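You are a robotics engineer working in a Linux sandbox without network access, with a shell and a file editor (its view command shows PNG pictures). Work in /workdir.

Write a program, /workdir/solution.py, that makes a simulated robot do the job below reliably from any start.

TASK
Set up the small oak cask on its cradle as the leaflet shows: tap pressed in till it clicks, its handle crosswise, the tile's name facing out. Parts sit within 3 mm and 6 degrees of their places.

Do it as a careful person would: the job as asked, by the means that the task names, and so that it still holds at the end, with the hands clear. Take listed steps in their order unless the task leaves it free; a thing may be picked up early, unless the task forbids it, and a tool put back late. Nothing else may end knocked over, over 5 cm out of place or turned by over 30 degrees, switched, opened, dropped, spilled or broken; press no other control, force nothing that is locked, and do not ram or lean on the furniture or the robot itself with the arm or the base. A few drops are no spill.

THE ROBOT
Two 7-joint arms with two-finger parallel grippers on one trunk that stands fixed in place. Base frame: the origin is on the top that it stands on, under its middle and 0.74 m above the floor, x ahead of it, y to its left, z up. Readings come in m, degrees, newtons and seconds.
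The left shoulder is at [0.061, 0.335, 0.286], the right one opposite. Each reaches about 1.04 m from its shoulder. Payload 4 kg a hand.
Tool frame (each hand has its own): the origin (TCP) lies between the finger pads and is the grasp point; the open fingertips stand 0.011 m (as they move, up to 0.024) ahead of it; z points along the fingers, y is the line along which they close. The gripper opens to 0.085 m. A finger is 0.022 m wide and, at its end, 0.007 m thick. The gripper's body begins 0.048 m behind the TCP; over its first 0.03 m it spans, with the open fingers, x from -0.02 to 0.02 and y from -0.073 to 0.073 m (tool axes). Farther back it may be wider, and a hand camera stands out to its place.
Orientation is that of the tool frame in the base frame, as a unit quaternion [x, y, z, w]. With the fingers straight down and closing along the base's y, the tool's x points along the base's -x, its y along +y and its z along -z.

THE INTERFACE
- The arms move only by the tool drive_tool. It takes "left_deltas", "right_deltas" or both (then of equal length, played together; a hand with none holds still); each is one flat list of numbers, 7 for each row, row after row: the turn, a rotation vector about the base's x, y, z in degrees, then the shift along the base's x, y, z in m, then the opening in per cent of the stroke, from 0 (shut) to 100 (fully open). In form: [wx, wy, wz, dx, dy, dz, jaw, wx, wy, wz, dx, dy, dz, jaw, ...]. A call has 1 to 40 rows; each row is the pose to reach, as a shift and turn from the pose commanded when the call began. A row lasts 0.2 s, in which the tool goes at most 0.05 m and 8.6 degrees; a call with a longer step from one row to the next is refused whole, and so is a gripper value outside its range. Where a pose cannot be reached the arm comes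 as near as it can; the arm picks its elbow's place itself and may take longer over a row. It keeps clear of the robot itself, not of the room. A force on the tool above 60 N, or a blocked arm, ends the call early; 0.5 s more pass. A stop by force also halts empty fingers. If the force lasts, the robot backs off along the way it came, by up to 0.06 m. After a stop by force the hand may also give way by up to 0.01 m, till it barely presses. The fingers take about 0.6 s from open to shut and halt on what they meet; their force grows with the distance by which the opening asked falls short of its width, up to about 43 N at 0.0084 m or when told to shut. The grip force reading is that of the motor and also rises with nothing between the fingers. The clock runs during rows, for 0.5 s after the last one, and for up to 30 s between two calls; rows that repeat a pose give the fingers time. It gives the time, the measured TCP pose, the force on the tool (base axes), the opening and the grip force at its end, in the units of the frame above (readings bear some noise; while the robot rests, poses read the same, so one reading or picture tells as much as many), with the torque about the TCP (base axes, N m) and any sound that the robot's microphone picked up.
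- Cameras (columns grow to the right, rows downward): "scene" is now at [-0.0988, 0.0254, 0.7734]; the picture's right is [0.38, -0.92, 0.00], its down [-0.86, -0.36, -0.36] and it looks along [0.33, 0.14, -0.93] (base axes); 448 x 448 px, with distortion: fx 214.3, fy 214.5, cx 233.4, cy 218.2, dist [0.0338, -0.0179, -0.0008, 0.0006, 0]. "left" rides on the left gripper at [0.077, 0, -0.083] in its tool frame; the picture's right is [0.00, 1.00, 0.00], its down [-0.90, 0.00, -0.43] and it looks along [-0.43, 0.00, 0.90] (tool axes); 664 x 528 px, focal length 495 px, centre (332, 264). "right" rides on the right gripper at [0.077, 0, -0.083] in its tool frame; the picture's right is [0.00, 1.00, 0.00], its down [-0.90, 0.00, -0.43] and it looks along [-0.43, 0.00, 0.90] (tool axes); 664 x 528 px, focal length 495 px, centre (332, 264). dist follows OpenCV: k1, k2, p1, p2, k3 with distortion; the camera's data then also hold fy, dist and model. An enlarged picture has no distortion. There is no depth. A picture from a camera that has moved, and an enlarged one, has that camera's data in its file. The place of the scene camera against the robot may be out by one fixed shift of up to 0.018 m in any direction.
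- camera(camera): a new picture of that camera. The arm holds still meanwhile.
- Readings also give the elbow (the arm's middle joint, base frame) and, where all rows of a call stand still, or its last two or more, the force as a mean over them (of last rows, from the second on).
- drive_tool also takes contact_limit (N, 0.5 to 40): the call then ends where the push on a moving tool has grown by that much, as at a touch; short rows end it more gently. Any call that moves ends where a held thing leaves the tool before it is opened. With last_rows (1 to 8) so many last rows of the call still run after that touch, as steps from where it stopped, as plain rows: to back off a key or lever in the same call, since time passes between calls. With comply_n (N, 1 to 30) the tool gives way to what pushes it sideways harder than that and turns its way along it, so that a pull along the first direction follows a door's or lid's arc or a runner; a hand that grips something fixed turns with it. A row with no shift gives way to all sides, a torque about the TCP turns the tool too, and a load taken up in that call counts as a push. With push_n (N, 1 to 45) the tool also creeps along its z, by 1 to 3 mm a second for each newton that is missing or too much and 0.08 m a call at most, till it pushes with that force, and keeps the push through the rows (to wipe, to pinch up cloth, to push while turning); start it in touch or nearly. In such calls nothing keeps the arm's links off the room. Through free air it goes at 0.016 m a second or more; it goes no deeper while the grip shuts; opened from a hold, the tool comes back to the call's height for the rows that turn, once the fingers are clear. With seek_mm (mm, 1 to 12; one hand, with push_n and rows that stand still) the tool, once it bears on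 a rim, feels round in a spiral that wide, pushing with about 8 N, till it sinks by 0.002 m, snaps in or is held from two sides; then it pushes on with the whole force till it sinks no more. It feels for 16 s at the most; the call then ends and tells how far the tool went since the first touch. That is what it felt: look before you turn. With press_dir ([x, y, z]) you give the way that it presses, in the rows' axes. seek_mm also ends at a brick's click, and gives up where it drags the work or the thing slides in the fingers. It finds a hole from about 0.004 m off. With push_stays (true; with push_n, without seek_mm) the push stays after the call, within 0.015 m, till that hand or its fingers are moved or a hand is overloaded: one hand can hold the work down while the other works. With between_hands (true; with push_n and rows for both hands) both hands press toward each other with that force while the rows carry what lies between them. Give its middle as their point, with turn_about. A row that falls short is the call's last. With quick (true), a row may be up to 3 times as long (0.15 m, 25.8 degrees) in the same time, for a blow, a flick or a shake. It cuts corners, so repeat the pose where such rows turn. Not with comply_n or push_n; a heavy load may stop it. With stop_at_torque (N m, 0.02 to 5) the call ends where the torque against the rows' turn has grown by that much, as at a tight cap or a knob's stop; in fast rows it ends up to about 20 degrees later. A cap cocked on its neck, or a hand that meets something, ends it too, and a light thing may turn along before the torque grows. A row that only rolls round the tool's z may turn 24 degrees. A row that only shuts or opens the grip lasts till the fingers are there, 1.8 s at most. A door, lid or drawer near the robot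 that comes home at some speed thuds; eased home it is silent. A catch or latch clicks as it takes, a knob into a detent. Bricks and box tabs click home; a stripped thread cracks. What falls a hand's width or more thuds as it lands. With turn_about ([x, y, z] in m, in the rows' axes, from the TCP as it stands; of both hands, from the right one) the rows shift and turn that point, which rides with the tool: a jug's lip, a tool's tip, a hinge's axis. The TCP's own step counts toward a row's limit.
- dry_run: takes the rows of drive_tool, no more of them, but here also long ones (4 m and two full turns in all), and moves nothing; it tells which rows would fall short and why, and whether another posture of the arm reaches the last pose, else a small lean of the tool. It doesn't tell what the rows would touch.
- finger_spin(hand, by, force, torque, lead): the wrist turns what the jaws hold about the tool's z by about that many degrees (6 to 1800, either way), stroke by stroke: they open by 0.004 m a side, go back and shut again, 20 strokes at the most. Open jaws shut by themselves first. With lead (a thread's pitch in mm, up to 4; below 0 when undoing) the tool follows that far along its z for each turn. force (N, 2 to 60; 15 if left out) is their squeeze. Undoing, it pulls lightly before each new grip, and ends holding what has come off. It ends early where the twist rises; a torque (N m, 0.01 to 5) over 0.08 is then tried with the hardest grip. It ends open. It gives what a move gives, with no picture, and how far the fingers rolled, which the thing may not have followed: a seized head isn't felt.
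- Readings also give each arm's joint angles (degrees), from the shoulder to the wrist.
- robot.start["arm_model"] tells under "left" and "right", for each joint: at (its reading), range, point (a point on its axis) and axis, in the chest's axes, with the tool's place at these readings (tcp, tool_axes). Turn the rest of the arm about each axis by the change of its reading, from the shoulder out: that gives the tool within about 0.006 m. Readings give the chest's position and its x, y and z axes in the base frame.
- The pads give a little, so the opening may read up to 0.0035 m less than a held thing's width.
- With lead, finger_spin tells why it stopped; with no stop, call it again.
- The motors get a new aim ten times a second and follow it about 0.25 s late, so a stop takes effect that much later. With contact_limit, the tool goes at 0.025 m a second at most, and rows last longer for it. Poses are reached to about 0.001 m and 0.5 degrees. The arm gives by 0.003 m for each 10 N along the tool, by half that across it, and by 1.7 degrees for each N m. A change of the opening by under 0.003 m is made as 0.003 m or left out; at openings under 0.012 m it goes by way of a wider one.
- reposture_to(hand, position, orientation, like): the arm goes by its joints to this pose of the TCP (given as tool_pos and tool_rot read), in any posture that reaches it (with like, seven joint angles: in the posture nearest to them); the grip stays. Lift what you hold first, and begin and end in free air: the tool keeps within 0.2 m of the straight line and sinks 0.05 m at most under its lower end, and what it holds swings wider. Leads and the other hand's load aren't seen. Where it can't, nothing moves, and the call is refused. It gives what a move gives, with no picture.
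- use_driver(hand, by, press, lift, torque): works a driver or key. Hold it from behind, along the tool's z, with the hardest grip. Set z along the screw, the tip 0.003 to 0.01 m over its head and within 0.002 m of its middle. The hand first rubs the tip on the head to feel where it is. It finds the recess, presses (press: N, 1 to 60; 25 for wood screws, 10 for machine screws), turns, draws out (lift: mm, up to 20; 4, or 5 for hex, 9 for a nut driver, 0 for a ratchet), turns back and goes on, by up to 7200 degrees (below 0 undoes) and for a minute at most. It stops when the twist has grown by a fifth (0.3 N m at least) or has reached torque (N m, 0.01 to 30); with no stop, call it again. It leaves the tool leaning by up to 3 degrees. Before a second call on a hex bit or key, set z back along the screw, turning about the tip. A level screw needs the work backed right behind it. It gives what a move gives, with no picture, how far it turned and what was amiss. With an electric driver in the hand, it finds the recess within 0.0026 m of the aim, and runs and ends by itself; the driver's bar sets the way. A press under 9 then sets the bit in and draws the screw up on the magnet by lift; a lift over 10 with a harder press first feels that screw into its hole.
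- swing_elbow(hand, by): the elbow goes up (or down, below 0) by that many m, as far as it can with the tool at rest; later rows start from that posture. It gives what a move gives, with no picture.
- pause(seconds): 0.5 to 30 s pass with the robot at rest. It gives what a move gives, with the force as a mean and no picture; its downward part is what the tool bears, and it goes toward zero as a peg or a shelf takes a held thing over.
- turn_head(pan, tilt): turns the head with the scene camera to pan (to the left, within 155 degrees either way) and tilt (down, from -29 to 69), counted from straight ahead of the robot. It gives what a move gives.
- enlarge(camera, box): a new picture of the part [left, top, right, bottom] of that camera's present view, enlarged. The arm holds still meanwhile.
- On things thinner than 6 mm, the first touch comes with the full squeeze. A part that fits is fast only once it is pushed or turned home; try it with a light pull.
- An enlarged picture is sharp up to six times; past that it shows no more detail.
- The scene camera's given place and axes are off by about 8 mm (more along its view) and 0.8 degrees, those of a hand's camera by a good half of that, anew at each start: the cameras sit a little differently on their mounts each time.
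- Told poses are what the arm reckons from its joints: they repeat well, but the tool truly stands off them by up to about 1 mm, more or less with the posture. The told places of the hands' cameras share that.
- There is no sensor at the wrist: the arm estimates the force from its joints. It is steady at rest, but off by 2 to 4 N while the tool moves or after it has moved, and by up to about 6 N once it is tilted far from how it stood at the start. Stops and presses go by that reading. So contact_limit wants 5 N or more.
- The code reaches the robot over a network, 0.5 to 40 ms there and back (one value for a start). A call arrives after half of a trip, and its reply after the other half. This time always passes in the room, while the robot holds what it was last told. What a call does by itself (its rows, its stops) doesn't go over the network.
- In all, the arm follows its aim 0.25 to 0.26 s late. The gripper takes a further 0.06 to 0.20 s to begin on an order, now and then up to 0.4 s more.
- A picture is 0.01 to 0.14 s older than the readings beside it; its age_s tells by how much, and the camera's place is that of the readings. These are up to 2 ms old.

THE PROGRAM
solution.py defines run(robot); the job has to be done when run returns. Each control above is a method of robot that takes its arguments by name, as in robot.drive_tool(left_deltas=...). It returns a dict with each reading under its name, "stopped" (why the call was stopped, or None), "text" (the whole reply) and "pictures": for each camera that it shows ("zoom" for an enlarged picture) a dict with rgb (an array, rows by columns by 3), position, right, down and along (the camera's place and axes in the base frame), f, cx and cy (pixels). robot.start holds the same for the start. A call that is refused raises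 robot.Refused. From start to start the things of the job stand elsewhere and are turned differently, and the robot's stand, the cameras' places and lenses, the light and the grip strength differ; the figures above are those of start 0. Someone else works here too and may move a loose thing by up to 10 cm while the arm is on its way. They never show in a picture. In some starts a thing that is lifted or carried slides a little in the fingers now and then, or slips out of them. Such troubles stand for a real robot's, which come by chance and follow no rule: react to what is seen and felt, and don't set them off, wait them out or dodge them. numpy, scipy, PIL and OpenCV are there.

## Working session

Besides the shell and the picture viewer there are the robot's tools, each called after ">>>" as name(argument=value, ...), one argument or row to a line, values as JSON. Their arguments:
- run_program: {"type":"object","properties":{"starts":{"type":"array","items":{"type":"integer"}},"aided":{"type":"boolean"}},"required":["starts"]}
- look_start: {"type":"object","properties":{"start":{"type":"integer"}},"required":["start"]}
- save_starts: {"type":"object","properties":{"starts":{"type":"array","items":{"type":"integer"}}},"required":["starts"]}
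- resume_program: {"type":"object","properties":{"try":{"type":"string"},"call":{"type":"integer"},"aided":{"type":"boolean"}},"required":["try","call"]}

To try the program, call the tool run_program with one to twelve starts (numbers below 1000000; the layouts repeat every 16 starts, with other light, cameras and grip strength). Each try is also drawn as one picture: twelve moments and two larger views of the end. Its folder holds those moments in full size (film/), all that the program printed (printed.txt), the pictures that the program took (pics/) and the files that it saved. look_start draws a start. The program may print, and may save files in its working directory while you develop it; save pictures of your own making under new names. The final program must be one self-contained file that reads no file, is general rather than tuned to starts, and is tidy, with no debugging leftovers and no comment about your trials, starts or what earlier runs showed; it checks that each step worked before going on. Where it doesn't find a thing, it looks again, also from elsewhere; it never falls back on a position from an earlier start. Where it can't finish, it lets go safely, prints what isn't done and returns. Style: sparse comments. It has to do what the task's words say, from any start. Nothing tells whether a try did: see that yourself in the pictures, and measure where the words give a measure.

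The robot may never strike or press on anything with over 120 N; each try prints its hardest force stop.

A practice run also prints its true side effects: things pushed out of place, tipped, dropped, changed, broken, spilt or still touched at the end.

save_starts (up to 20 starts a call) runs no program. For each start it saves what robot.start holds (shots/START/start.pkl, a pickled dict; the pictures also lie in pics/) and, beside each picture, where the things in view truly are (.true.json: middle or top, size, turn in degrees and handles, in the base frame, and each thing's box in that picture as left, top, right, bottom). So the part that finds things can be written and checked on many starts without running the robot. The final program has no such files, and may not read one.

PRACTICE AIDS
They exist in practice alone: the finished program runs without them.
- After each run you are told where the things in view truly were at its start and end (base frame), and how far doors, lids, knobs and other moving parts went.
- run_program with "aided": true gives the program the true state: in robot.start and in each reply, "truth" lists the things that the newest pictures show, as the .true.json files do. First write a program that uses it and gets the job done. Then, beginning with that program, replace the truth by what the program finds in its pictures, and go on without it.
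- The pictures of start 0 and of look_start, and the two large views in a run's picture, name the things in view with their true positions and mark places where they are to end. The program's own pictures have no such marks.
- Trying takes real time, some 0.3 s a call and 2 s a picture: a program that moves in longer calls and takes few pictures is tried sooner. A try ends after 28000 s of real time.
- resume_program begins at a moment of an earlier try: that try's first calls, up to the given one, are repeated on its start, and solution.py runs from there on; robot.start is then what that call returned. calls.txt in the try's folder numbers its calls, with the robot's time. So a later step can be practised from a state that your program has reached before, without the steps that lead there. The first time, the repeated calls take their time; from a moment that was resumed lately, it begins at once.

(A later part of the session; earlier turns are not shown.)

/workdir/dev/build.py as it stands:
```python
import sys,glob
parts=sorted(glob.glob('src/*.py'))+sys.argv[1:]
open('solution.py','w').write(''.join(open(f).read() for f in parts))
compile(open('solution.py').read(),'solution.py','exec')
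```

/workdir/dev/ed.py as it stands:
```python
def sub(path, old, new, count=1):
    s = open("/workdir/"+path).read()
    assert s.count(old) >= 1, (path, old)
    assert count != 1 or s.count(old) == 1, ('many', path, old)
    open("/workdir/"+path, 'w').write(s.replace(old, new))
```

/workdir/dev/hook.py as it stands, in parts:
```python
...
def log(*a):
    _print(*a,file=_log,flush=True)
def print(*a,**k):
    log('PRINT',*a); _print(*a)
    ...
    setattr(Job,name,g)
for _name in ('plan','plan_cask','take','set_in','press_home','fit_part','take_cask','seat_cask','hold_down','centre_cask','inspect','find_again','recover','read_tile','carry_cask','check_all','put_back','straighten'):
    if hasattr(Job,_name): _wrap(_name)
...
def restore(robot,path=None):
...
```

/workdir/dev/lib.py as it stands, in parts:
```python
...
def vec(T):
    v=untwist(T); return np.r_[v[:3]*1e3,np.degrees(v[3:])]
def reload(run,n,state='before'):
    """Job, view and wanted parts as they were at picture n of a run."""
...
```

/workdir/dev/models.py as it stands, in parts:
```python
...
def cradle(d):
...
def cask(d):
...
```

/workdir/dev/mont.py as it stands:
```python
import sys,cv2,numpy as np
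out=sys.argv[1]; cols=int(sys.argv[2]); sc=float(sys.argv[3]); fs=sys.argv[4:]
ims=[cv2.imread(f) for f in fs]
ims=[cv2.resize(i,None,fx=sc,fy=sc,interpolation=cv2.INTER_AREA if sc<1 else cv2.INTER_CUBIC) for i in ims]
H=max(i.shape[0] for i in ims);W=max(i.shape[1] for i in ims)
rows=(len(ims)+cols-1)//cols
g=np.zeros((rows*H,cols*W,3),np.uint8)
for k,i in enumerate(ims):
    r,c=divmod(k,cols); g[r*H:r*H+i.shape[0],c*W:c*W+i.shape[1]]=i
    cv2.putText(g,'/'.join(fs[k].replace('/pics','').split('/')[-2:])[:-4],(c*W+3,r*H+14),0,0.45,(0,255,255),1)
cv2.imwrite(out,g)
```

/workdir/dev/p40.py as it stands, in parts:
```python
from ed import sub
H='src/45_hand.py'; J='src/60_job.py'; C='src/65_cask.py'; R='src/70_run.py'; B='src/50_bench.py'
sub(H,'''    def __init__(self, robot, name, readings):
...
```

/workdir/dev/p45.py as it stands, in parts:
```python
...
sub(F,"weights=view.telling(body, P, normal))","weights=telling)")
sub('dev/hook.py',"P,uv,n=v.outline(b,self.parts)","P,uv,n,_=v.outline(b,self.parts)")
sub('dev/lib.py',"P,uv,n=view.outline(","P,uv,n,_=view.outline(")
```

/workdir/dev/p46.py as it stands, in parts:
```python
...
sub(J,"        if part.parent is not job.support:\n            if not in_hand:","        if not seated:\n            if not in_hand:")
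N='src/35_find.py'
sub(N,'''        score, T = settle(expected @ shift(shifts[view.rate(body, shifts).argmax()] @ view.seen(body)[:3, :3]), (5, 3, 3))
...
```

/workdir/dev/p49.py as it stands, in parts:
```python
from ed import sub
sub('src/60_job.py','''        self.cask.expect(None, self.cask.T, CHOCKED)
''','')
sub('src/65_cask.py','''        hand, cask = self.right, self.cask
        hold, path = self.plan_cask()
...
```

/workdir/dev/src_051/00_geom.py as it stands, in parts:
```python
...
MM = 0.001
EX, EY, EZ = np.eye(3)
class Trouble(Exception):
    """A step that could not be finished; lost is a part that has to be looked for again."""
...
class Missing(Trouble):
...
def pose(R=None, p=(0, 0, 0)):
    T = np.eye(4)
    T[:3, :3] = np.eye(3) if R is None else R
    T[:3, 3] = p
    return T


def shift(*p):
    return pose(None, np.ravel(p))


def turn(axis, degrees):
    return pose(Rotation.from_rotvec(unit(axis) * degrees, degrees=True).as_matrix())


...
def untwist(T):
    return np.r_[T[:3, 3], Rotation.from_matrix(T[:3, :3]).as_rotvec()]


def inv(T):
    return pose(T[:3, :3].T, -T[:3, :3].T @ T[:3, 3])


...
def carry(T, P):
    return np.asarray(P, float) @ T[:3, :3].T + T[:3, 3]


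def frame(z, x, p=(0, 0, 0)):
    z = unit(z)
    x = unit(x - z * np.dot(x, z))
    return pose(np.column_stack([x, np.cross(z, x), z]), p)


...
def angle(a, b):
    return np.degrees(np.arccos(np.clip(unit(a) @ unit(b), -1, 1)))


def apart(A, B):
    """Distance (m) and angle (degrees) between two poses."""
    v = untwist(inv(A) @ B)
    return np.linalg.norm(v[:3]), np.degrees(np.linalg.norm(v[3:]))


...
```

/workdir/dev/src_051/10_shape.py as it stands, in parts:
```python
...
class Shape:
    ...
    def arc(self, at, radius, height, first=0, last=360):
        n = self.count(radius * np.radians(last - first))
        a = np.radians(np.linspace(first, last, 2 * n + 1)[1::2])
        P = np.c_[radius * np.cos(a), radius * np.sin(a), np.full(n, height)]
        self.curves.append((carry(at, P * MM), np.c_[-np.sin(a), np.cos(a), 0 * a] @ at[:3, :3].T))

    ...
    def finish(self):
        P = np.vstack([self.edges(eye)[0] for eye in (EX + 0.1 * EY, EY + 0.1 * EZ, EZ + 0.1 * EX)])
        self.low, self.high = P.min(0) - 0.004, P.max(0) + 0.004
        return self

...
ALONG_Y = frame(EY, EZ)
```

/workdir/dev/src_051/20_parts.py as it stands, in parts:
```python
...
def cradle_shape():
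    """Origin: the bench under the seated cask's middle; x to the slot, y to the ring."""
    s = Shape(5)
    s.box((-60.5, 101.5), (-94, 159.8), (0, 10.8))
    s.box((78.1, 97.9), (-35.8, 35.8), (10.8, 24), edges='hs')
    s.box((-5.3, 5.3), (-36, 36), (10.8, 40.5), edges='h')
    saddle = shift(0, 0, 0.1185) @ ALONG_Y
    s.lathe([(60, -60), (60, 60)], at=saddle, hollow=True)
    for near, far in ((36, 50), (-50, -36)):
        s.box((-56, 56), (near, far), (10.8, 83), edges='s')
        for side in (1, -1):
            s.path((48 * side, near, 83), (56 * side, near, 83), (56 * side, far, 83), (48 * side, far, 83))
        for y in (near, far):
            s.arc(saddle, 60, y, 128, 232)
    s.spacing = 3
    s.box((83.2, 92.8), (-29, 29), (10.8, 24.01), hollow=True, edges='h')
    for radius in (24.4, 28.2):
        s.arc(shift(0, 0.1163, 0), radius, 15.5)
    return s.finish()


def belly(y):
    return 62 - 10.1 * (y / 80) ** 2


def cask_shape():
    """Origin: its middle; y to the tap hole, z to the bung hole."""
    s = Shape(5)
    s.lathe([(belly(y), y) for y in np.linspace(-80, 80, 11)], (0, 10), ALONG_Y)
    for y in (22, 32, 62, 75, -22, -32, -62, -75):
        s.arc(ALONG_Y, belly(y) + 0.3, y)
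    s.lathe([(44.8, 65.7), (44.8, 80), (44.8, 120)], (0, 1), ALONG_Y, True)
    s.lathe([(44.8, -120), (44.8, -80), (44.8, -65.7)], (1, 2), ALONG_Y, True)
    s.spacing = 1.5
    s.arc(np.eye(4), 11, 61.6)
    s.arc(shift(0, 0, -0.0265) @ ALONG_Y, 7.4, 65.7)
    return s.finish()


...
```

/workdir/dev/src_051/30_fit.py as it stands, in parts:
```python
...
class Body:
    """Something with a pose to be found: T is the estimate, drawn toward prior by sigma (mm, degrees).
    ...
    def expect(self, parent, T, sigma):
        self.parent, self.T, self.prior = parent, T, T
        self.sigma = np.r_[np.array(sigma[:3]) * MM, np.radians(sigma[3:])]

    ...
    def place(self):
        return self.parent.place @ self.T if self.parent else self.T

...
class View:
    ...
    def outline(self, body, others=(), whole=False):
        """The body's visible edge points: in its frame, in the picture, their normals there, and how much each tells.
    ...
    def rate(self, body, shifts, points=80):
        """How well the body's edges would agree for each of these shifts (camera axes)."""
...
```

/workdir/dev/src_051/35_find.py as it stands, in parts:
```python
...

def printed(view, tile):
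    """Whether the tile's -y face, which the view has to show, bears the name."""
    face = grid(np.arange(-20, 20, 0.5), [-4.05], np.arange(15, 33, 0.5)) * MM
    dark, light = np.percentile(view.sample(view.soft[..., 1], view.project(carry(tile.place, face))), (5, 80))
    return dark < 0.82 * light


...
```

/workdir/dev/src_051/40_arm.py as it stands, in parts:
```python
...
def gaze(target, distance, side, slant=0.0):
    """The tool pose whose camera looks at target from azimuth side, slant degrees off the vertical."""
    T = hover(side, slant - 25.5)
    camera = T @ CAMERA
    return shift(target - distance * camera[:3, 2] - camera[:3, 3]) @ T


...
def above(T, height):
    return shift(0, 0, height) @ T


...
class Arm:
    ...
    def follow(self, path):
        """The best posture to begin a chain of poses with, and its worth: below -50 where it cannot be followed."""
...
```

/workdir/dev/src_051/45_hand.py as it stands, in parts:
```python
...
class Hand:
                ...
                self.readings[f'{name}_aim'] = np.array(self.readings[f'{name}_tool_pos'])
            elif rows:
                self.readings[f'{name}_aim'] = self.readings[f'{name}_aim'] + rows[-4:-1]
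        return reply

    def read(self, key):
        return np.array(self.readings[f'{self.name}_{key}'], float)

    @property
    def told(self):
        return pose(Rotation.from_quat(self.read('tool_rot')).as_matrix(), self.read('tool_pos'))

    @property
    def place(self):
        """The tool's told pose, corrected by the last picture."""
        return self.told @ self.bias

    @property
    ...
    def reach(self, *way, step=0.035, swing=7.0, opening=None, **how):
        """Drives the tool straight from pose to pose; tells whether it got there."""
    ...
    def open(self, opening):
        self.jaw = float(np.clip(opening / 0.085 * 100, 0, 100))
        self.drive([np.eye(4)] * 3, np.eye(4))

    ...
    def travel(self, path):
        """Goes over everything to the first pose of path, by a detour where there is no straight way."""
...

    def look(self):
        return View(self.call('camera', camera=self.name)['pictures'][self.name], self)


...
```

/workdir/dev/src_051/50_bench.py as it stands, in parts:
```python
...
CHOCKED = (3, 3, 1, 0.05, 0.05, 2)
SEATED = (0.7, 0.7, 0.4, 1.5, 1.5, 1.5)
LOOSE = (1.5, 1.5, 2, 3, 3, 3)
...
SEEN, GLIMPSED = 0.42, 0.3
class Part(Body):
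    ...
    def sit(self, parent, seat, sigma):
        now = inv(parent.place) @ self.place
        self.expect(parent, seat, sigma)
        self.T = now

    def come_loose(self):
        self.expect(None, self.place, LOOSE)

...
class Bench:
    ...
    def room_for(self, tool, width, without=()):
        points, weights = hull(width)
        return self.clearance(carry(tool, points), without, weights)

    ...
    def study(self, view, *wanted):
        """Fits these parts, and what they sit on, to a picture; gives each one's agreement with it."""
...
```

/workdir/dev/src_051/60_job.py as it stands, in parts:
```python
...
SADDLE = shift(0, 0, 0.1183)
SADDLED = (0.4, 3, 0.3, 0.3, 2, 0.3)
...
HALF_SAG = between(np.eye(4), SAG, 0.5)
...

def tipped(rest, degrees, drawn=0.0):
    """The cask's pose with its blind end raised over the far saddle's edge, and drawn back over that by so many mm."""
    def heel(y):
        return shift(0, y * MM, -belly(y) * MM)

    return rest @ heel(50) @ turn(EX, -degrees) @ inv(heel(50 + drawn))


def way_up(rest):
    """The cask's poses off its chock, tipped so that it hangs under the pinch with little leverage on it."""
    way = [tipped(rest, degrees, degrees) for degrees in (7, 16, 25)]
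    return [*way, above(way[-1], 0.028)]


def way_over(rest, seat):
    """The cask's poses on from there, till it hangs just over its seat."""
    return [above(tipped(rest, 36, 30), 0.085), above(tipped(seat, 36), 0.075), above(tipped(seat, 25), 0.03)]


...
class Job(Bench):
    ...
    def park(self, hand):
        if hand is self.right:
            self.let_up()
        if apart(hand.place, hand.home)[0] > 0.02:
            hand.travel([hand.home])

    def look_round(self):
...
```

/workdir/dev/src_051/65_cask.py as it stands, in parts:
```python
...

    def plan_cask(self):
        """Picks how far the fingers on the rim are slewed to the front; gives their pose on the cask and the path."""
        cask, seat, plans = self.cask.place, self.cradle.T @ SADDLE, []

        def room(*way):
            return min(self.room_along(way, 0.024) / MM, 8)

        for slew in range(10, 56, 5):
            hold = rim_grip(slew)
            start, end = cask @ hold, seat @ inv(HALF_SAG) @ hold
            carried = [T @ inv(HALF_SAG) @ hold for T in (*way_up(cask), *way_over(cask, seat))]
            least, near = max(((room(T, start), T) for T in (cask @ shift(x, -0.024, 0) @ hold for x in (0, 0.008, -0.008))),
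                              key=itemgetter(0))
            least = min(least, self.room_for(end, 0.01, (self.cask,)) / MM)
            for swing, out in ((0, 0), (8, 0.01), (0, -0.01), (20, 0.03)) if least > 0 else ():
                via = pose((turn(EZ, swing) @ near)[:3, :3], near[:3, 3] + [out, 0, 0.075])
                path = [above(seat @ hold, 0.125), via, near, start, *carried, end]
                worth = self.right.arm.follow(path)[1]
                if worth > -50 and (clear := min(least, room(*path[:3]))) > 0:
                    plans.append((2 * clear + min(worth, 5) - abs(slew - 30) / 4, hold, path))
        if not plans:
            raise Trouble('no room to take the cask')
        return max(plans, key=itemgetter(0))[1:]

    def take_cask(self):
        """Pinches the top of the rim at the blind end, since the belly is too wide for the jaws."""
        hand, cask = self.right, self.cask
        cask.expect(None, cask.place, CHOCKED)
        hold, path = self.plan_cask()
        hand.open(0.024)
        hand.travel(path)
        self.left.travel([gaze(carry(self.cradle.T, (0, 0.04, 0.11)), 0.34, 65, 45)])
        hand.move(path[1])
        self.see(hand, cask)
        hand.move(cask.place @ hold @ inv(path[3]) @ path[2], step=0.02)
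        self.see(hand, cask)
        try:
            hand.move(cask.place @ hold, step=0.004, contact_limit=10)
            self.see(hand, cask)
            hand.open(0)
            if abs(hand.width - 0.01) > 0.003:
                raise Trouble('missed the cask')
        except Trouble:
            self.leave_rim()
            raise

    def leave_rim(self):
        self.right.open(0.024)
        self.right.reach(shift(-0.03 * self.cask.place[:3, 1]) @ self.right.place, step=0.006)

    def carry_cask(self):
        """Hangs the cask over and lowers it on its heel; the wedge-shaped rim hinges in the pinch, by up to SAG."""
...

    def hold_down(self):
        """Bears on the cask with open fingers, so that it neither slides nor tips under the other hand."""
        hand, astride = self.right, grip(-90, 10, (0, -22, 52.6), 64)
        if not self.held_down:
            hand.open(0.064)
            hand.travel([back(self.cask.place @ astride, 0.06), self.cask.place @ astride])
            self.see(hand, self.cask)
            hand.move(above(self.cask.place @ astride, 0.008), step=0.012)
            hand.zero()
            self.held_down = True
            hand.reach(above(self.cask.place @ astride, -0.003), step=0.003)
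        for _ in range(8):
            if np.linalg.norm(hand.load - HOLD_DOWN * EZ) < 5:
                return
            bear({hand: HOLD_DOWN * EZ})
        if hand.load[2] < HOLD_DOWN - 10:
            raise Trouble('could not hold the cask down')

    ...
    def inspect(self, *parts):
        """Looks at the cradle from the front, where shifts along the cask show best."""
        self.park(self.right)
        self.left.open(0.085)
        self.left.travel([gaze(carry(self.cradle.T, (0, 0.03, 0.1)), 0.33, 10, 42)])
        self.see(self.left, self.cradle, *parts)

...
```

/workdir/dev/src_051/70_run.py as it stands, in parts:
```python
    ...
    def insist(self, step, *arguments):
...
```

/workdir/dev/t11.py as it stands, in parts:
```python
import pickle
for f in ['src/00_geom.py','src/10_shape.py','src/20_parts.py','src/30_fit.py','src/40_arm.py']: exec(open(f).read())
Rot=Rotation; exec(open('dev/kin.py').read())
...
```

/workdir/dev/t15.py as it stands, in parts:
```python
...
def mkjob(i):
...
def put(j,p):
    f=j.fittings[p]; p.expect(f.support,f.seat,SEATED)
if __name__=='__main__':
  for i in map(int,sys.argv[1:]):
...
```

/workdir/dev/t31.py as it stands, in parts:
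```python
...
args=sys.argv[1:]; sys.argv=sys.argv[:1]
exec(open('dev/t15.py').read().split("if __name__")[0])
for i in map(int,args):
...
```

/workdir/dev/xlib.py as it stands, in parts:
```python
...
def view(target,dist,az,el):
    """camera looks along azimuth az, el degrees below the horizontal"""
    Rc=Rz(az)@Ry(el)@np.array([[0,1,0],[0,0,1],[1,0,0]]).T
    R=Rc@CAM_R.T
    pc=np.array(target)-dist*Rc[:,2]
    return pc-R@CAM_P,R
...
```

```bash
cd /workdir && awk '/== seat_cask/{f=1} /== fit_part tap/{f=0} f' runs/051_start182/log.txt | sed 's/J \[[^]]*\]//' | cut -c1-210 | tail -n +20;  R=runs/051_start182; ls $R/v0[6-9]*; python3 dev/mont.py dev/m.png 3 0.75 $(ls $R/v0[6-9]* | tail -4 | head -3) $R/v108.jpg $R/v116.jpg $R/v179.jpg
```

```text
  67 drive r [108.9  92.7 204.7] F [2.7, -0.9, 0.5] [0.5, 3.3, -7.0] w 9.7 g 50.9    
  68 drive r [107.3 111.1 258.2] F [2.8, -1.0, 0.2] [-0.4, 2.1, -2.3] w 0.0 g 40.4  STOP stopped in row 5 (right hand): the held thing left the tool; the commanded pose is now the measured one  
!! TROUBLE in carry_cask the right hand was stopped on its way
  69 drive r [107.4 111.1 258.2] F [2.8, -0.9, 0.4] [-0.5, 2.1, -2.2] w 23.9 g 0.0    
  70 drive r [109.3  88.4 276.7] F [2.7, -0.9, 0.5] [-0.1, 3.1, -1.0] w 23.9 g 0.0    
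!! TROUBLE in seat_cask the right hand was stopped on its way
PRINT Trying again: the right hand was stopped on its way.
== recover  70
  71 repos l [360.2 640.3 300. ] F [0.1, -2.0, 0.1] [-0.1, 3.2, -0.9] w 85.3 g 0.0    
  72 repos r [ 400.3 -250.1  300.1] F [0.1, -1.9, 0.0] [-0.2, -0.6, -0.8] w 23.9 g 0.1    
== find_again cask 72
  73 repos r [ 59.6 155.  311.8] F [0.1, -1.8, 0.0] [-0.3, -0.7, 0.9] w 23.9 g 0.2    
74 see r slack [0. 0. 0. 0. 0. 0.]
      cask 0.10 moved [0. 0. 0. 0. 0. 0.] 
74 see r slack [ 0.01  0.05  0.09 -0.03  0.04  0.  ]
      cradle 0.66 moved [ 1.36  0.21 -0.    0.01 -0.    0.11] 
      cask 0.21 moved [ 1.36  0.2  -0.    0.01 -0.    0.11] seat [0. 0. 0. 0. 0. 0.]
74 see r slack [ 0.    0.03  0.18 -0.01 -0.01  0.  ]
      cask 0.87 moved [ 0.18 -0.04  1.99 -6.82 -2.14  0.16] 
  75 repos r [ 400.2 -250.6  300.1] F [0.3, -1.9, 0.0] [0.9, 0.2, 0.3] w 23.9 g 0.0    
== seat_cask  75
== take_cask  75
== plan_cask  75
   slew 30
  76 drive r [ 400.1 -250.4  300.1] F [0.3, -2.0, -0.2] [0.9, 0.3, 0.4] w 23.9 g 0.0    
  77 repos r [294.6  28.4 292.9] F [0.1, -1.7, 0.0] [-0.8, 3.3, -0.4] w 23.9 g 0.1    
  78 repos l [345.  285.9 298.2] F [2.8, 1.1, -0.7] [-0.9, 3.3, -0.5] w 85.3 g 0.0    
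  79 drive r [ 88.9  38.8 213.7] F [2.7, 1.0, -0.5] [0.0, 2.2, -1.9] w 23.9 g 0.0    
80 see r slack [ 0.07 -0.01  0.04 -0.    0.02  0.03]
      cask 0.71 moved [ 0.5  -0.6   0.13  0.01 -0.01  0.06] 
  81 drive r [ 89.6  39.7 138.8] F [2.6, 1.2, -0.8] [-0.1, 2.6, -0.1] w 23.9 g 0.1    
82 see r slack [ 0.07 -0.01  0.03 -0.   -0.   -0.02]
      cask 0.80 moved [ 0.4  -0.3   0.14 -0.02  0.04 -0.32] 
  83 drive r [ 84.7  62.3 136.3] F [2.7, 1.1, -0.7] [-0.5, 1.1, -1.6] w 23.9 g 0.1    
84 see r slack [-0.1   0.03 -0.04 -0.   -0.02 -0.02]
      cask 0.78 moved [-0.27  0.97 -0.17 -0.   -0.01  0.05] 
  85 drive r [ 84.7  62.8 137.3] F [2.7, 1.1, -0.6] [-0.8, 2.3, 1.5] w 10.8 g 51.0    
== carry_cask  85
  86 drive r [ 72.9  99.4 213.5] F [2.6, 1.1, -0.8] [0.8, 2.5, -7.2] w 9.7 g 50.5    
  87 drive r [296.1  86.3 245.3] F [2.5, 1.1, -0.9] [0.1, 3.0, -6.1] w 9.7 g 50.8    
88 see l slack [ 0.02  0.27 -0.24 -0.08 -0.   -0.01]
      cradle 0.88 moved [-0.03  0.88 -0.   -0.   -0.   -0.25] 
      cask 0.86 moved [0.62 3.95 4.55 1.59 0.8  0.69] inhand [35.25 61.48 78.41]
  89 drive r [292.8  37.8 180.4] F [2.6, 1.0, -0.6] [-0.1, 3.8, -2.5] w 9.2 g 50.3    
90 see l slack [ 0.    0.23 -0.25 -0.07 -0.01 -0.01]
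      cradle 0.86 moved [ 0.03  0.08 -0.   -0.   -0.    0.01] 
      cask 0.84 moved [-0.11 -0.87 -2.22 -1.29 -1.5   1.04] inhand [36.86 58.87 81.39]
  91 drive r [293.   24.2 164.3] F [2.5, 1.1, -0.8] [-1.0, 2.4, -1.9] w 9.2 g 50.8    
  92 drive r [292.7  24.3 163.4] F [2.4, 1.1, -0.9] [-2.0, 1.4, 3.0] w 9.2 g 50.8    
  93 drive r [292.8  24.  163.7] F [2.6, 1.2, -0.7] [-1.1, 4.5, -0.8] w 23.7 g 0.0    
  94 drive r [292.8  -6.  163.3] F [2.5, 1.1, -0.8] [-1.1, 4.2, -1.8] w 23.7 g 0.0    
95 see l slack [ 0.01  0.25 -0.25 -0.08 -0.01 -0.01]
      cradle 0.89 moved [-0.08  0.07 -0.   -0.   -0.   -0.01] 
      cask 0.85 moved [ 0.22 -0.69 -0.08 -0.43  0.47 -0.24] seat [-0.38 -0.84  0.08 -0.25  0.36  0.13]
runs/051_start182/v061.jpg
runs/051_start182/v063.jpg
runs/051_start182/v065.jpg
runs/051_start182/v074.jpg
runs/051_start182/v080.jpg
runs/051_start182/v082.jpg
runs/051_start182/v084.jpg
runs/051_start182/v088.jpg
runs/051_start182/v090.jpg
runs/051_start182/v095.jpg
runs/051_start182/v098.jpg
```

View /workdir/dev/m.png

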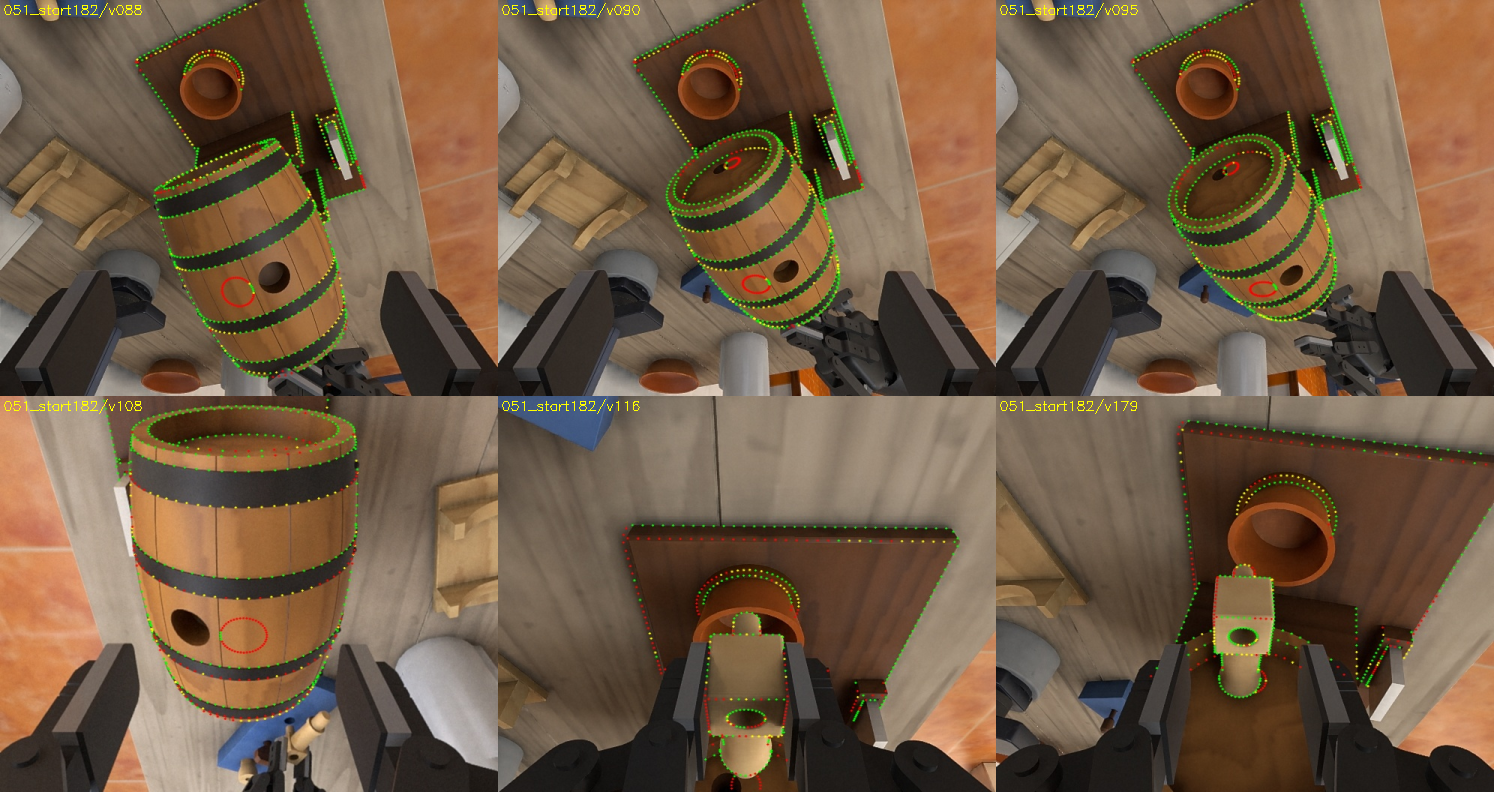

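```bash
cd /workdir && cat > dev/t48.py <<'EOF'
exec(open('dev/lib.py').read())
from multiprocessing import Pool
def one(a):
    run,n=a
    j,v,w=reload(run,n,'after'); c=j.cask; T=c.T; t=time.time()
    R=np.arange(-180,180,3); r=[]
    for d in R:
        c.T=T@turn(EY,d); r.append(v.rate(c,np.zeros((1,3)),400)[0])
    r=np.array(r); k=r.argmax(); far=np.abs((R-R[k]+180)%360-180)>12
    return run,n,vec(inv(SADDLE)@T)[4],R[k],r[k],r[far].max(),np.median(r),time.time()-t
jobs=[]
for f in sorted(glob.glob('runs/03[6-9]*/log.txt')+glob.glob('runs/04[3-9]*/log.txt')+glob.glob('runs/051*/log.txt')):
    L=open(f).read().split('\n'); last=None; inside=False
    for l in L:
        if l.startswith('== carry_cask'): inside=True
        elif l.startswith('=='): inside=False
        if inside and ' see l' in l: last=int(l.split()[0])
    if last: jobs.append((f.split('/')[1],last))
res=Pool(4).map(one,jobs)
A=np.array([r[2:] for r in res]); print(len(res),'fit roll pct',np.percentile(np.abs(A[:,0]),[50,90,100]),'margin pct',np.percentile(A[:,2]-A[:,3],[0,10,50])*100,'time',A[:,-1].mean())
for r in res:
    if abs(r[2])>1.3 or r[3]!=0 or r[4]-r[5]<0.03: print(r[:2],np.array(r[2:]))
EOF
python3 dev/t48.py
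```

```text
62 fit roll pct [0.12 0.36 0.49] margin pct [1.16 1.56 1.87] time 0.9300195824715399
('036_start128', 89) [0.47 0.   0.96 0.94 0.92 0.98]
('036_start129', 76) [-0.19  0.    0.92  0.9   0.88  0.94]
('036_start130', 84) [-0.03  0.    0.93  0.91  0.9   0.93]
('036_start131', 76) [-0.08  0.    0.95  0.93  0.92  0.95]
('036_start132', 76) [0.1  0.   0.94 0.92 0.91 0.99]
('036_start133', 76) [0.26 0.   0.95 0.93 0.92 0.93]
('036_start134', 84) [-0.06  0.    0.95  0.93  0.91  0.93]
('036_start135', 76) [0.19 0.   0.94 0.92 0.91 0.87]
('036_start136', 90) [0.13 0.   0.95 0.94 0.93 0.97]
('036_start137', 77) [0.16 0.   0.95 0.93 0.91 0.92]
('036_start138', 76) [0.09 0.   0.96 0.94 0.93 0.93]
('036_start139', 77) [-0.05  0.    0.94  0.92  0.91  0.96]
('038_start140', 76) [-0.21  0.    0.92  0.9   0.88  0.96]
('038_start141', 76) [0.12 0.   0.96 0.94 0.92 0.92]
('038_start142', 77) [0.4  0.   0.96 0.94 0.92 0.93]
('038_start143', 76) [0.23 0.   0.94 0.92 0.9  0.95]
('038_start145', 76) [-0.15  0.    0.95  0.93  0.92  0.92]
('038_start146', 67) [-0.12  0.    0.94  0.93  0.91  0.92]
('038_start147', 77) [-0.06  0.    0.93  0.91  0.9   0.96]
('038_start148', 87) [0.07 0.   0.95 0.94 0.92 0.94]
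('038_start149', 76) [0.44 0.   0.94 0.92 0.91 0.93]
('038_start150', 76) [-0.08  0.    0.94  0.92  0.91  0.93]
('038_start151', 80) [0.22 0.   0.96 0.94 0.93 0.94]
('039_start152', 120) [-0.02  0.    0.96  0.94  0.93  0.93]
('039_start153', 84) [-0.03  0.    0.94  0.92  0.91  0.92]
('039_start154', 76) [0.02 0.   0.94 0.92 0.9  0.93]
('039_start155', 76) [0.09 0.   0.95 0.94 0.93 0.94]
('039_start156', 76) [0.06 0.   0.94 0.92 0.91 0.92]
('039_start157', 76) [0.18 0.   0.96 0.94 0.93 0.93]
('039_start158', 77) [0.26 0.   0.96 0.94 0.92 0.94]
('039_start159', 77) [0.34 0.   0.96 0.94 0.92 0.96]
('039_start160', 77) [0.11 0.   0.93 0.91 0.89 0.95]
('039_start161', 77) [-0.03  0.    0.95  0.93  0.92  0.91]
('039_start162', 76) [0.02 0.   0.96 0.95 0.94 0.95]
('039_start163', 77) [0.   0.   0.95 0.94 0.92 0.95]
('043_start164', 77) [-0.    0.    0.95  0.93  0.92  0.92]
('043_start165', 76) [0.37 0.   0.95 0.93 0.92 0.92]
('043_start166', 84) [0.1  0.   0.96 0.94 0.93 0.95]
('043_start167', 76) [-0.01  0.    0.95  0.93  0.92  0.94]
('043_start168', 76) [-0.21  0.    0.95  0.92  0.91  1.06]
('043_start169', 76) [0.47 0.   0.96 0.94 0.93 0.92]
('043_start170', 96) [-0.08  0.    0.94  0.91  0.9   0.95]
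('043_start171', 76) [0.32 0.   0.95 0.93 0.92 0.94]
('043_start172', 76) [0.14 0.   0.95 0.93 0.91 1.07]
('043_start173', 76) [-0.12  0.    0.94  0.92  0.91  0.91]
('043_start174', 78) [0.35 0.   0.94 0.92 0.91 0.95]
('043_start175', 76) [0.28 0.   0.96 0.94 0.93 0.95]
('046_start1', 157) [-0.02  0.    0.95  0.93  0.92  0.96]
('048_start4', 95) [-0.1   0.    0.95  0.93  0.91  0.94]
('049_start1', 97) [ 0.17 21.    0.95  0.93  0.92  0.95]
('051_start176', 77) [0.49 0.   0.94 0.92 0.91 0.88]
('051_start177', 76) [-0.11  0.    0.94  0.92  0.9   0.61]
('051_start178', 76) [-0.13  0.    0.94  0.93  0.91  0.94]
('051_start179', 77) [-0.13  0.    0.94  0.92  0.9   0.95]
('051_start182', 95) [ 0.36 24.    0.94  0.93  0.91  0.78]
('051_start183', 85) [-0.19  0.    0.94  0.92  0.91  0.71]
('051_start184', 76) [-0.11  0.    0.94  0.92  0.9   1.08]
('051_start185', 77) [0.24 0.   0.95 0.93 0.92 1.04]
('051_start186', 76) [0.12 0.   0.96 0.94 0.93 0.71]
('051_start189', 76) [0.18 0.   0.95 0.93 0.92 0.66]
('051_start190', 84) [-0.17  0.    0.94  0.92  0.91  1.08]
('051_start191', 76) [0.03 0.   0.95 0.93 0.92 1.04]
```

```bash
cd /workdir && cat > dev/p50.py <<'EOF'
from ed import sub
sub('src/20_parts.py','''def cask_shape():
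''','''def cask_shape(holes_only=False):
''')
sub('src/20_parts.py','''    s.spacing = 1.5
    s.arc(np.eye(4), 11, 61.6)
    s.arc(shift(0, 0, -0.0265) @ ALONG_Y, 7.4, 65.7)
    return s.finish()
''','''    s.finish()
    if holes_only:
        s.curves, s.cones = [], []
    s.spacing = 1.5
    s.arc(np.eye(4), 11, 61.6)
    s.arc(shift(0, 0, -0.0265) @ ALONG_Y, 7.4, 65.7)
    return s
''')
sub('src/35_find.py','''def printed(view, tile):''','''def find_roll(view, cask):
    """Turns the cask's pose about its axis till its two holes agree with the view."""
    holes = Body(cask_shape(holes_only=True), np.eye(4), parent=cask)

    def evidence(degrees):
        holes.T = turn(EY, degrees)
        return (view.rate(holes, np.zeros((1, 3)))[0] - 0.5) * len(view.outline(holes)[0])

    cask.T = cask.prior = cask.T @ turn(EY, max(range(-180, 180, 3), key=evidence))


def printed(view, tile):''')
EOF
PYTHONPATH=dev python3 dev/p50.py && python3 - <<'EOF'
s=open('dev/t48.py').read()
s=s.replace("c.T=T@turn(EY,d); r.append(v.rate(c,np.zeros((1,3)),400)[0])","h.T=turn(EY,d); r.append((v.rate(h,np.zeros((1,3)))[0]-.5)*len(v.outline(h)[0]))")
s=s.replace("R=np.arange(-180","h=Body(cask_shape(True),np.eye(4),parent=c); R=np.arange(-180").replace("*100,'time'",",'best',np.percentile(A[:,2],[0,50]),'second',np.percentile(A[:,3],[50,100]),'time'").replace("r[4]-r[5]<0.03","r[4]-r[5]<12")
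open('dev/t48.py','w').write(s)
EOF
python3 dev/t48.py
```

```text
62 fit roll pct [0.12 0.36 0.49] margin pct [13.9  17.12 20.  ] best [33.92 35.24] second [15.3  21.35] time 0.36067966876491425
('049_start1', 97) [ 0.17 21.   35.01 16.98 -2.04  0.38]
('051_start182', 95) [ 0.36 24.   33.92 15.96 -2.64  0.25]
```

```bash
cd /workdir && sed -i 's/-180)>12/-180)>35/; s/if abs(r\[2\])>1.3.*print/if 0: print/' dev/t48.py && python3 dev/t48.py && cat > dev/p51.py <<'EOF'
from ed import sub
sub('src/60_job.py','''def tipped(rest, degrees, drawn=0.0):''','''def unrolled(T):
    """The cask's pose as it would be with its bung hole on top."""
    return pose(None, T[:3, 3]) @ frame(T[:3, 1], EZ) @ inv(ALONG_Y)


def tipped(rest, degrees, drawn=0.0):''')
sub('src/65_cask.py','''    def plan_cask(self):
        """Picks how far the fingers on the rim are slewed to the front; gives their pose on the cask and the path."""
''','''    def plan_cask(self, way):
        """Picks how far the fingers on the rim are slewed to the front; gives their pose on the cask and their path."""
''')
sub('src/65_cask.py','''            start, end = cask @ hold, seat @ inv(HALF_SAG) @ hold
            carried = [T @ inv(HALF_SAG) @ hold for T in (*way_up(cask), *way_over(cask, seat))]
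''','''            start, *carried, end = (T @ hold for T in (cask, *way))
''')
sub('src/65_cask.py','''    def take_cask(self):
        """Pinches the top of the rim at the blind end, since the belly is too wide for the jaws."""
        hand, cask = self.right, self.cask
        cask.expect(None, cask.place, CHOCKED)
        hold, path = self.plan_cask()
        hand.open(0.024)
        hand.travel(path)
        self.left.travel([gaze(carry(self.cradle.T, (0, 0.04, 0.11)), 0.34, 65, 45)])
''','''    def watch_cradle(self):
        self.left.stand_at(gaze(carry(self.cradle.T, (0, 0.04, 0.11)), 0.34, 65, 45))

    def take_cask(self, way):
        """Pinches the top of the rim at the blind end, since the belly is too wide for the jaws."""
        hand, cask = self.right, self.cask
        cask.expect(None, unrolled(cask.place), CHOCKED)
        hold, path = self.plan_cask(way)
        hand.open(0.024)
        hand.travel(path)
        self.watch_cradle()
''')
i=open('src/65_cask.py').read()
a=i.index('    @property\n    def saddled'); b=i.index('    def hold_down')
new='''    def move_cask(self):
        cask, rest, seat = self.cask, unrolled(self.cask.place), self.cradle.T @ SADDLE
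        self.take_cask([T @ inv(HALF_SAG) for T in (*way_up(rest), *way_over(rest, seat), seat)])
        try:
            self.carry_cask()
        except Trouble as trouble:
            if cask.held:
                if self.right.width > 0.005:
                    self.right.reach(above(self.right.place, -0.15), step=0.005, contact_limit=5)
                cask.come_loose()
            trouble.lost = cask
            raise
        finally:
            self.leave_rim()

    def roll_cask(self, degrees):
        """Turns the cask in its saddles by the rim, with a part of its weight taken off them."""
        hand, cask = self.right, self.cask
        way = [self.cradle.T @ SADDLE @ shift(0, cask.T[1, 3], 0.001) @ turn(EY, t * degrees) for t in (0, 0.5, 1)]
        self.take_cask(way)
        hold = inv(cask.place) @ hand.place
        hand.reach(*(T @ hold for T in way), step=0.004, swing=2)
        self.leave_rim()

    @property
    def saddled(self):
        T = inv(self.cradle.T @ SADDLE) @ self.cask.place
        return (np.abs(T[:3, 3]) < np.array([2, 6, 2]) * MM).all() and angle(T[:3, 1], EY) < 3.5

    def seat_cask(self):
        """Lays the cask in its saddles, and rolls it there if the bung hole is not on top."""
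        cask = self.cask
        if not self.saddled:
            self.move_cask()
        for _ in range(9):
            self.watch_cradle()
            view = self.left.look()
            cask.sit(self.cradle, SADDLE, (1, 3, 2, 2, 3, 2))
            self.study(view, cask)
            find_roll(view, cask)
            if self.study(view, cask)[cask] < SEEN:
                raise Missing(cask)
            if not self.saddled:
                break
            roll = np.degrees(untwist(cask.T)[4])
            if abs(roll) < 1.5:
                return cask.sit(self.cradle, SADDLE, SADDLED)
            self.roll_cask(np.clip(-roll, -25, 25))
        raise Trouble('the cask does not sit right')

'''
open('src/65_cask.py','w').write(i[:a]+new+i[b:])
sub('src/45_hand.py','''    def look(self):''','''    def stand_at(self, T):
        distance, degrees = apart(self.place, T)
        if distance > 0.02 or degrees > 10:
            self.travel([T])

    def look(self):''')
sub('src/60_job.py','''        if apart(hand.place, hand.home)[0] > 0.02:
            hand.travel([hand.home])
''','''        hand.stand_at(hand.home)
''')
sub('dev/hook.py',"'carry_cask',","'carry_cask','roll_cask',")
EOF
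PYTHONPATH=dev python3 dev/p51.py && cat > dev/e44.py <<'EOF'

def run(robot):
    j=restore(robot,'/workdir/runs/051_start182/c095.pkl')
    j.insist(j.seat_cask); j.insist(j.fit_part,j.tap); j.inspect(j.cask,j.tap)
EOF
python3 dev/build.py dev/hook.py dev/e44.py
```

```text
62 fit roll pct [0.12 0.36 0.49] margin pct [13.9  17.12 20.  ] best [33.92 35.24] second [15.3  21.35] time 0.34428070822069723
```

```bash
cd /workdir && sed -i 's/\[0\]-\.5)/[0]-.75)/' dev/t48.py && python3 dev/t48.py && sed -i 's/\[0\] - 0.5) \* len(view.outline/[0] - 0.75) * len(view.outline/' src/35_find.py && python3 dev/build.py dev/hook.py dev/e44.py
```

```text
62 fit roll pct [0.12 0.36 0.49] margin pct [12.4  15.71 18.62] best [14.92 16.24] second [-2.2   3.85] time 0.312182814844193
```

>>> resume_program(
  try="051_start182",
  call=95,
)

```text
start 182: the program ran to its end; ended at 336 s after 60 calls; force stops 0; side effects: none; picture: runs/052_start182/film.png
truly, at the start (base frame, m): cask cradle middle [0.306, 0.152, 0.042], turned 90.0 degrees; name tile middle [0.142, -0.14, 0.034], turned 114.0 degrees; drip cup middle [0.332, -0.048, 0.015], turned 128.0 degrees; small oak cask middle [0.095, 0.15, 0.074], turned -175.0 degrees; tap handle middle [0.257, 0.454, 0.032], turned 61.0 degrees; cask bung middle [0.283, 0.502, 0.031], turned 61.0 degrees; vent peg middle [0.111, -0.072, 0.033], turned 114.0 degrees; wooden tap middle [0.217, 0.382, 0.028], turned 151.0 degrees; tile holder middle [0.13, -0.113, 0.012], turned 114.0 degrees; tap holder middle [0.247, 0.436, 0.012], turned 61.0 degrees; cask chock middle [0.095, 0.15, 0.02], turned 95.0 degrees
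truly, at the end (base frame, m): cask cradle middle [0.307, 0.153, 0.042], turned 90.0 degrees; name tile middle [0.374, 0.121, 0.034], turned 91.0 degrees; drip cup middle [0.286, 0.237, 0.027], turned 131.0 degrees; small oak cask middle [0.286, 0.12, 0.118], turned -180.0 degrees; tap handle middle [0.257, 0.454, 0.032], turned 61.0 degrees; cask bung middle [0.283, 0.502, 0.031], turned 61.0 degrees; vent peg middle [0.111, -0.072, 0.033], turned 114.0 degrees; wooden tap middle [0.286, 0.209, 0.084], turned -180.0 degrees; tap holder middle [0.247, 0.436, 0.012], turned 61.0 degrees; tile holder middle [0.13, -0.113, 0.012], turned 114.0 degrees
```

```bash
cd /workdir && sed 's/J \[[^]]*\]//' runs/052_start182/log.txt | cut -c1-170 | awk '/== fit_part tap/{exit} 1' | grep -v cradle
```

```text
== seat_cask  95
96 see l slack [-0.    0.24 -0.26 -0.07 -0.01 -0.01]
      cask 0.85 moved [-0.01 -0.37 -0.05 -0.02 -0.01  0.01] seat [-0.36 -0.82  0.03 -0.27  0.36  0.14]
96 see l slack [-0.    0.25 -0.25 -0.07 -0.01 -0.01]
      cask 0.95 moved [-0.06 -0.1  -0.04 -0.02  1.41 -0.03] seat [-0.1  -0.07 -0.06 -0.02  1.41 -0.03]
== roll_cask  96
== take_cask  96
== plan_cask  96
   slew 30
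  97 drive r [292.8  -5.9 163.1] F [2.5, 1.1, -0.7] [-1.1, 4.2, -1.8] w 23.7 g 0.1    
  98 drive r [292.5  -5.4 289.7] F [2.5, 1.0, -0.7] [-0.1, 3.7, -1.2] w 23.7 g 0.1    
  99 repos r [294.2  29.7 292.3] F [2.6, 1.0, -0.8] [-1.6, 2.6, -0.5] w 23.7 g 0.0    
  100 drive r [293.6   3.5 243.2] F [2.5, 1.1, -0.5] [-0.5, 4.0, -0.4] w 23.7 g 0.0    
101 see r slack [ 0.18 -0.05 -0.02  0.01  0.02 -0.01]
      cask 0.53 moved [-1.17 -0.59  0.51 -0.    0.    0.01] 
  102 drive r [293.    4.4 168.7] F [2.6, 1.1, -0.7] [-0.1, 4.6, -0.7] w 23.7 g 0.1    
103 see r slack [ 0.14  0.    0.06 -0.    0.03  0.03]
      cask 0.73 moved [ 1.35 -0.87  0.38  0.01  0.   -0.3 ] 
  104 drive r [293.6  27.5 168.6] F [2.6, 1.1, -0.6] [-0.9, 2.0, -0.9] w 23.7 g 0.1    
105 see r slack [ 0.01 -0.01 -0.07  0.    0.01  0.01]
      cask 0.68 moved [-1.54  0.8   0.03  0.   -0.    0.3 ] 
  106 drive r [293.8  27.8 169.7] F [2.4, 1.2, -0.7] [-0.8, 3.2, 1.6] w 10.4 g 50.8    
  107 drive r [273.   27.3 168.9] F [2.6, 1.1, -0.7] [-1.1, 1.5, 1.7] w 9.7 g 51.2    
  108 drive r [273.2  27.3 167.8] F [2.5, 1.3, -0.7] [-0.4, 3.0, -1.4] w 23.9 g 0.1    
  109 drive r [273.3  -3.1 168.2] F [2.5, 1.1, -0.6] [-0.3, 3.4, -0.8] w 23.9 g 0.0    
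110 see l slack [-0.    0.27 -0.25 -0.08 -0.01 -0.01]
      cask 0.94 moved [ 2.01  0.96 -1.27 -0.06  0.83  0.18] seat [-0.07 -0.98 -0.34 -0.35  0.9   0.32]
110 see l slack [ 0.    0.24 -0.24 -0.08 -0.01 -0.01]
      cask 0.95 moved [-0.02 -0.02 -0.11  0.    0.03 -0.01] seat [-0.04 -0.11 -0.11  0.    0.03 -0.01]
```

```bash
cd /workdir && cat > dev/t49.py <<'EOF'
exec(open('dev/t15.py').read().split("if __name__")[0])
from multiprocessing import Pool
def one(i):
    j=mkjob(i); put(j,j.tile); put(j,j.cup); j.cask.expect(j.cradle,SADDLE,SEATED); out=[]
    for d in (-25,25):
        way=[j.cask.place@turn(EY,t*d) for t in (0,.5,1)]
        try:
            h,path=j.plan_cask(way); out.append(f'{d}: slew {round(angle(h[:3,2],EY))} w {j.right.arm.follow(path)[1]:.0f} room {j.room_for(path[-1],0.024,(j.cask,))*1e3:.0f}')
        except Trouble as e: out.append('!!'+str(e))
    return f'{i} '+' | '.join(out)
print('\n'.join(Pool(4).map(one,range(16))))
EOF
python3 dev/t49.py; cat > dev/e45.py <<'EOF'

def run(robot):
    j=restore(robot); d=25 if j.cradle.T[0,3]>0.3 else -25
    for k in range(6):
        j.cask.sit(j.cradle,SADDLE,LOOSE); j.roll_cask(d)
    j.insist(j.seat_cask); j.inspect(j.cask)
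EOF
python3 dev/build.py dev/hook.py dev/e45.py; ls runs/051_start184/c0[67]* runs/051_start177/c0[67]*
```

```text
0 -25: slew 30 w 13 room 30 | 25: slew 30 w 12 room 30
1 -25: slew 30 w 13 room 30 | 25: slew 30 w 11 room 30
2 -25: slew 30 w 13 room 30 | 25: slew 30 w 11 room 30
3 -25: slew 30 w 13 room 30 | 25: slew 30 w 11 room 30
4 -25: slew 30 w 13 room 30 | 25: slew 30 w 11 room 30
5 -25: slew 30 w 14 room 30 | 25: slew 30 w 11 room 30
6 -25: slew 30 w 14 room 30 | 25: slew 30 w 11 room 30
7 -25: slew 30 w 13 room 30 | 25: slew 30 w 11 room 30
8 -25: slew 30 w 14 room 30 | 25: slew 30 w 14 room 30
9 -25: slew 30 w 14 room 30 | 25: slew 30 w 11 room 30
10 -25: slew 30 w 14 room 30 | 25: slew 30 w 11 room 30
11 -25: slew 30 w 13 room 30 | 25: slew 30 w 11 room 30
12 -25: slew 30 w 14 room 30 | 25: slew 30 w 11 room 30
13 -25: slew 30 w 14 room 30 | 25: slew 30 w 11 room 30
14 -25: slew 30 w 14 room 30 | 25: slew 30 w 11 room 30
15 -25: slew 30 w 13 room 30 | 25: slew 30 w 11 room 30
runs/051_start177/c076.pkl
runs/051_start184/c076.pkl
```

>>> resume_program(
  try="051_start184",
  call=76,
)

```text
start 184: the program ran to its end; ended at 514 s after 210 calls; force stops 0; side effects: none; picture: runs/053_start184/film.png
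truly, at the start (base frame, m): cask cradle middle [0.256, 0.102, 0.042], turned 90.0 degrees; name tile middle [0.128, -0.191, 0.034], turned 74.0 degrees; drip cup middle [0.297, -0.136, 0.015], turned 106.0 degrees; small oak cask middle [0.061, 0.172, 0.074], turned -158.0 degrees; tap handle middle [0.274, 0.403, 0.032], turned 128.0 degrees; cask bung middle [0.241, 0.447, 0.031], turned 128.0 degrees; vent peg middle [0.149, -0.119, 0.033], turned 74.0 degrees; wooden tap middle [0.325, 0.338, 0.028], turned -142.0 degrees; tap holder middle [0.286, 0.387, 0.012], turned 128.0 degrees; tile holder middle [0.137, -0.162, 0.012], turned 74.0 degrees
truly, at the end (base frame, m): cask cradle middle [0.254, 0.107, 0.042], turned 89.0 degrees; name tile middle [0.32, 0.073, 0.034], turned 89.0 degrees; drip cup middle [0.234, 0.192, 0.027], turned 105.0 degrees; small oak cask middle [0.232, 0.073, 0.118], turned 179.0 degrees; tap handle middle [0.274, 0.403, 0.032], turned 128.0 degrees; cask bung middle [0.241, 0.447, 0.031], turned 128.0 degrees; vent peg middle [0.149, -0.119, 0.033], turned 74.0 degrees; wooden tap middle [0.325, 0.338, 0.028], turned -142.0 degrees; tap holder middle [0.286, 0.387, 0.012], turned 128.0 degrees; tile holder middle [0.137, -0.162, 0.012], turned 74.0 degrees; cask chock middle [0.063, 0.17, 0.02], turned 111.0 degrees
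restoring 051_start184/c076.pkl 0.0
Trying again: the cask does not sit right.
```

>>> resume_program(
  try="051_start177",
  call=76,
)

```text
start 177: the program crashed; ended at 212 s after 31 calls; force stops 0; side effects: none; picture: runs/054_start177/film.png
truly, at the start (base frame, m): cask cradle middle [0.356, 0.202, 0.042], turned 90.0 degrees; name tile middle [0.147, -0.108, 0.034], turned 58.0 degrees; drip cup middle [0.377, -0.094, 0.015], turned 62.0 degrees; small oak cask middle [0.159, 0.125, 0.074], turned -167.0 degrees; tap handle middle [0.324, 0.578, 0.032], turned 110.0 degrees; cask bung middle [0.305, 0.629, 0.031], turned 110.0 degrees; wooden tap middle [0.352, 0.5, 0.028], turned -160.0 degrees; tap holder middle [0.33, 0.559, 0.012], turned 110.0 degrees; cask chock middle [0.159, 0.125, 0.02], turned 103.0 degrees; tile holder middle [0.163, -0.083, 0.012], turned 58.0 degrees
truly, at the end (base frame, m): cask cradle middle [0.354, 0.204, 0.042], turned 90.0 degrees; name tile middle [0.421, 0.172, 0.034], turned 89.0 degrees; drip cup middle [0.334, 0.288, 0.027], turned 62.0 degrees; small oak cask middle [0.334, 0.168, 0.119], turned 179.0 degrees; vent peg middle [0.187, -0.045, 0.033], turned 58.0 degrees; wooden tap middle [0.352, 0.5, 0.028], turned -160.0 degrees; cask chock middle [0.16, 0.123, 0.02], turned 103.0 degrees; tile holder middle [0.163, -0.083, 0.012], turned 58.0 degrees; tap holder middle [0.33, 0.559, 0.012], turned 110.0 degrees
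restoring 051_start177/c076.pkl 0.0
Traceback (most recent call last):
  File "solution.py", line 1835, in run
    j.cask.sit(j.cradle,SADDLE,LOOSE); j.roll_cask(d)
                                       ~~~~~~~~~~~^^^
  File "solution.py", line 1792, in g
    try: r=f(self,*a,**k)
           ~^^^^^^^^^^^^^
  File "solution.py", line 1543, in roll_cask
    self.take_cask(way)
    ~~~~~~~~~~~~~~^^^^^
  File "solution.py", line 1792, in g
    try: r=f(self,*a,**k)
           ~^^^^^^^^^^^^^
  File "solution.py", line 1484, in take_cask
    self.see(hand, cask)
    ~~~~~~~~^^^^^^^^^^^^
  File "solution.py", line 1023, in see
    raise Missing(part)
<run_path>.Missing: the cask is not where it was expected
```

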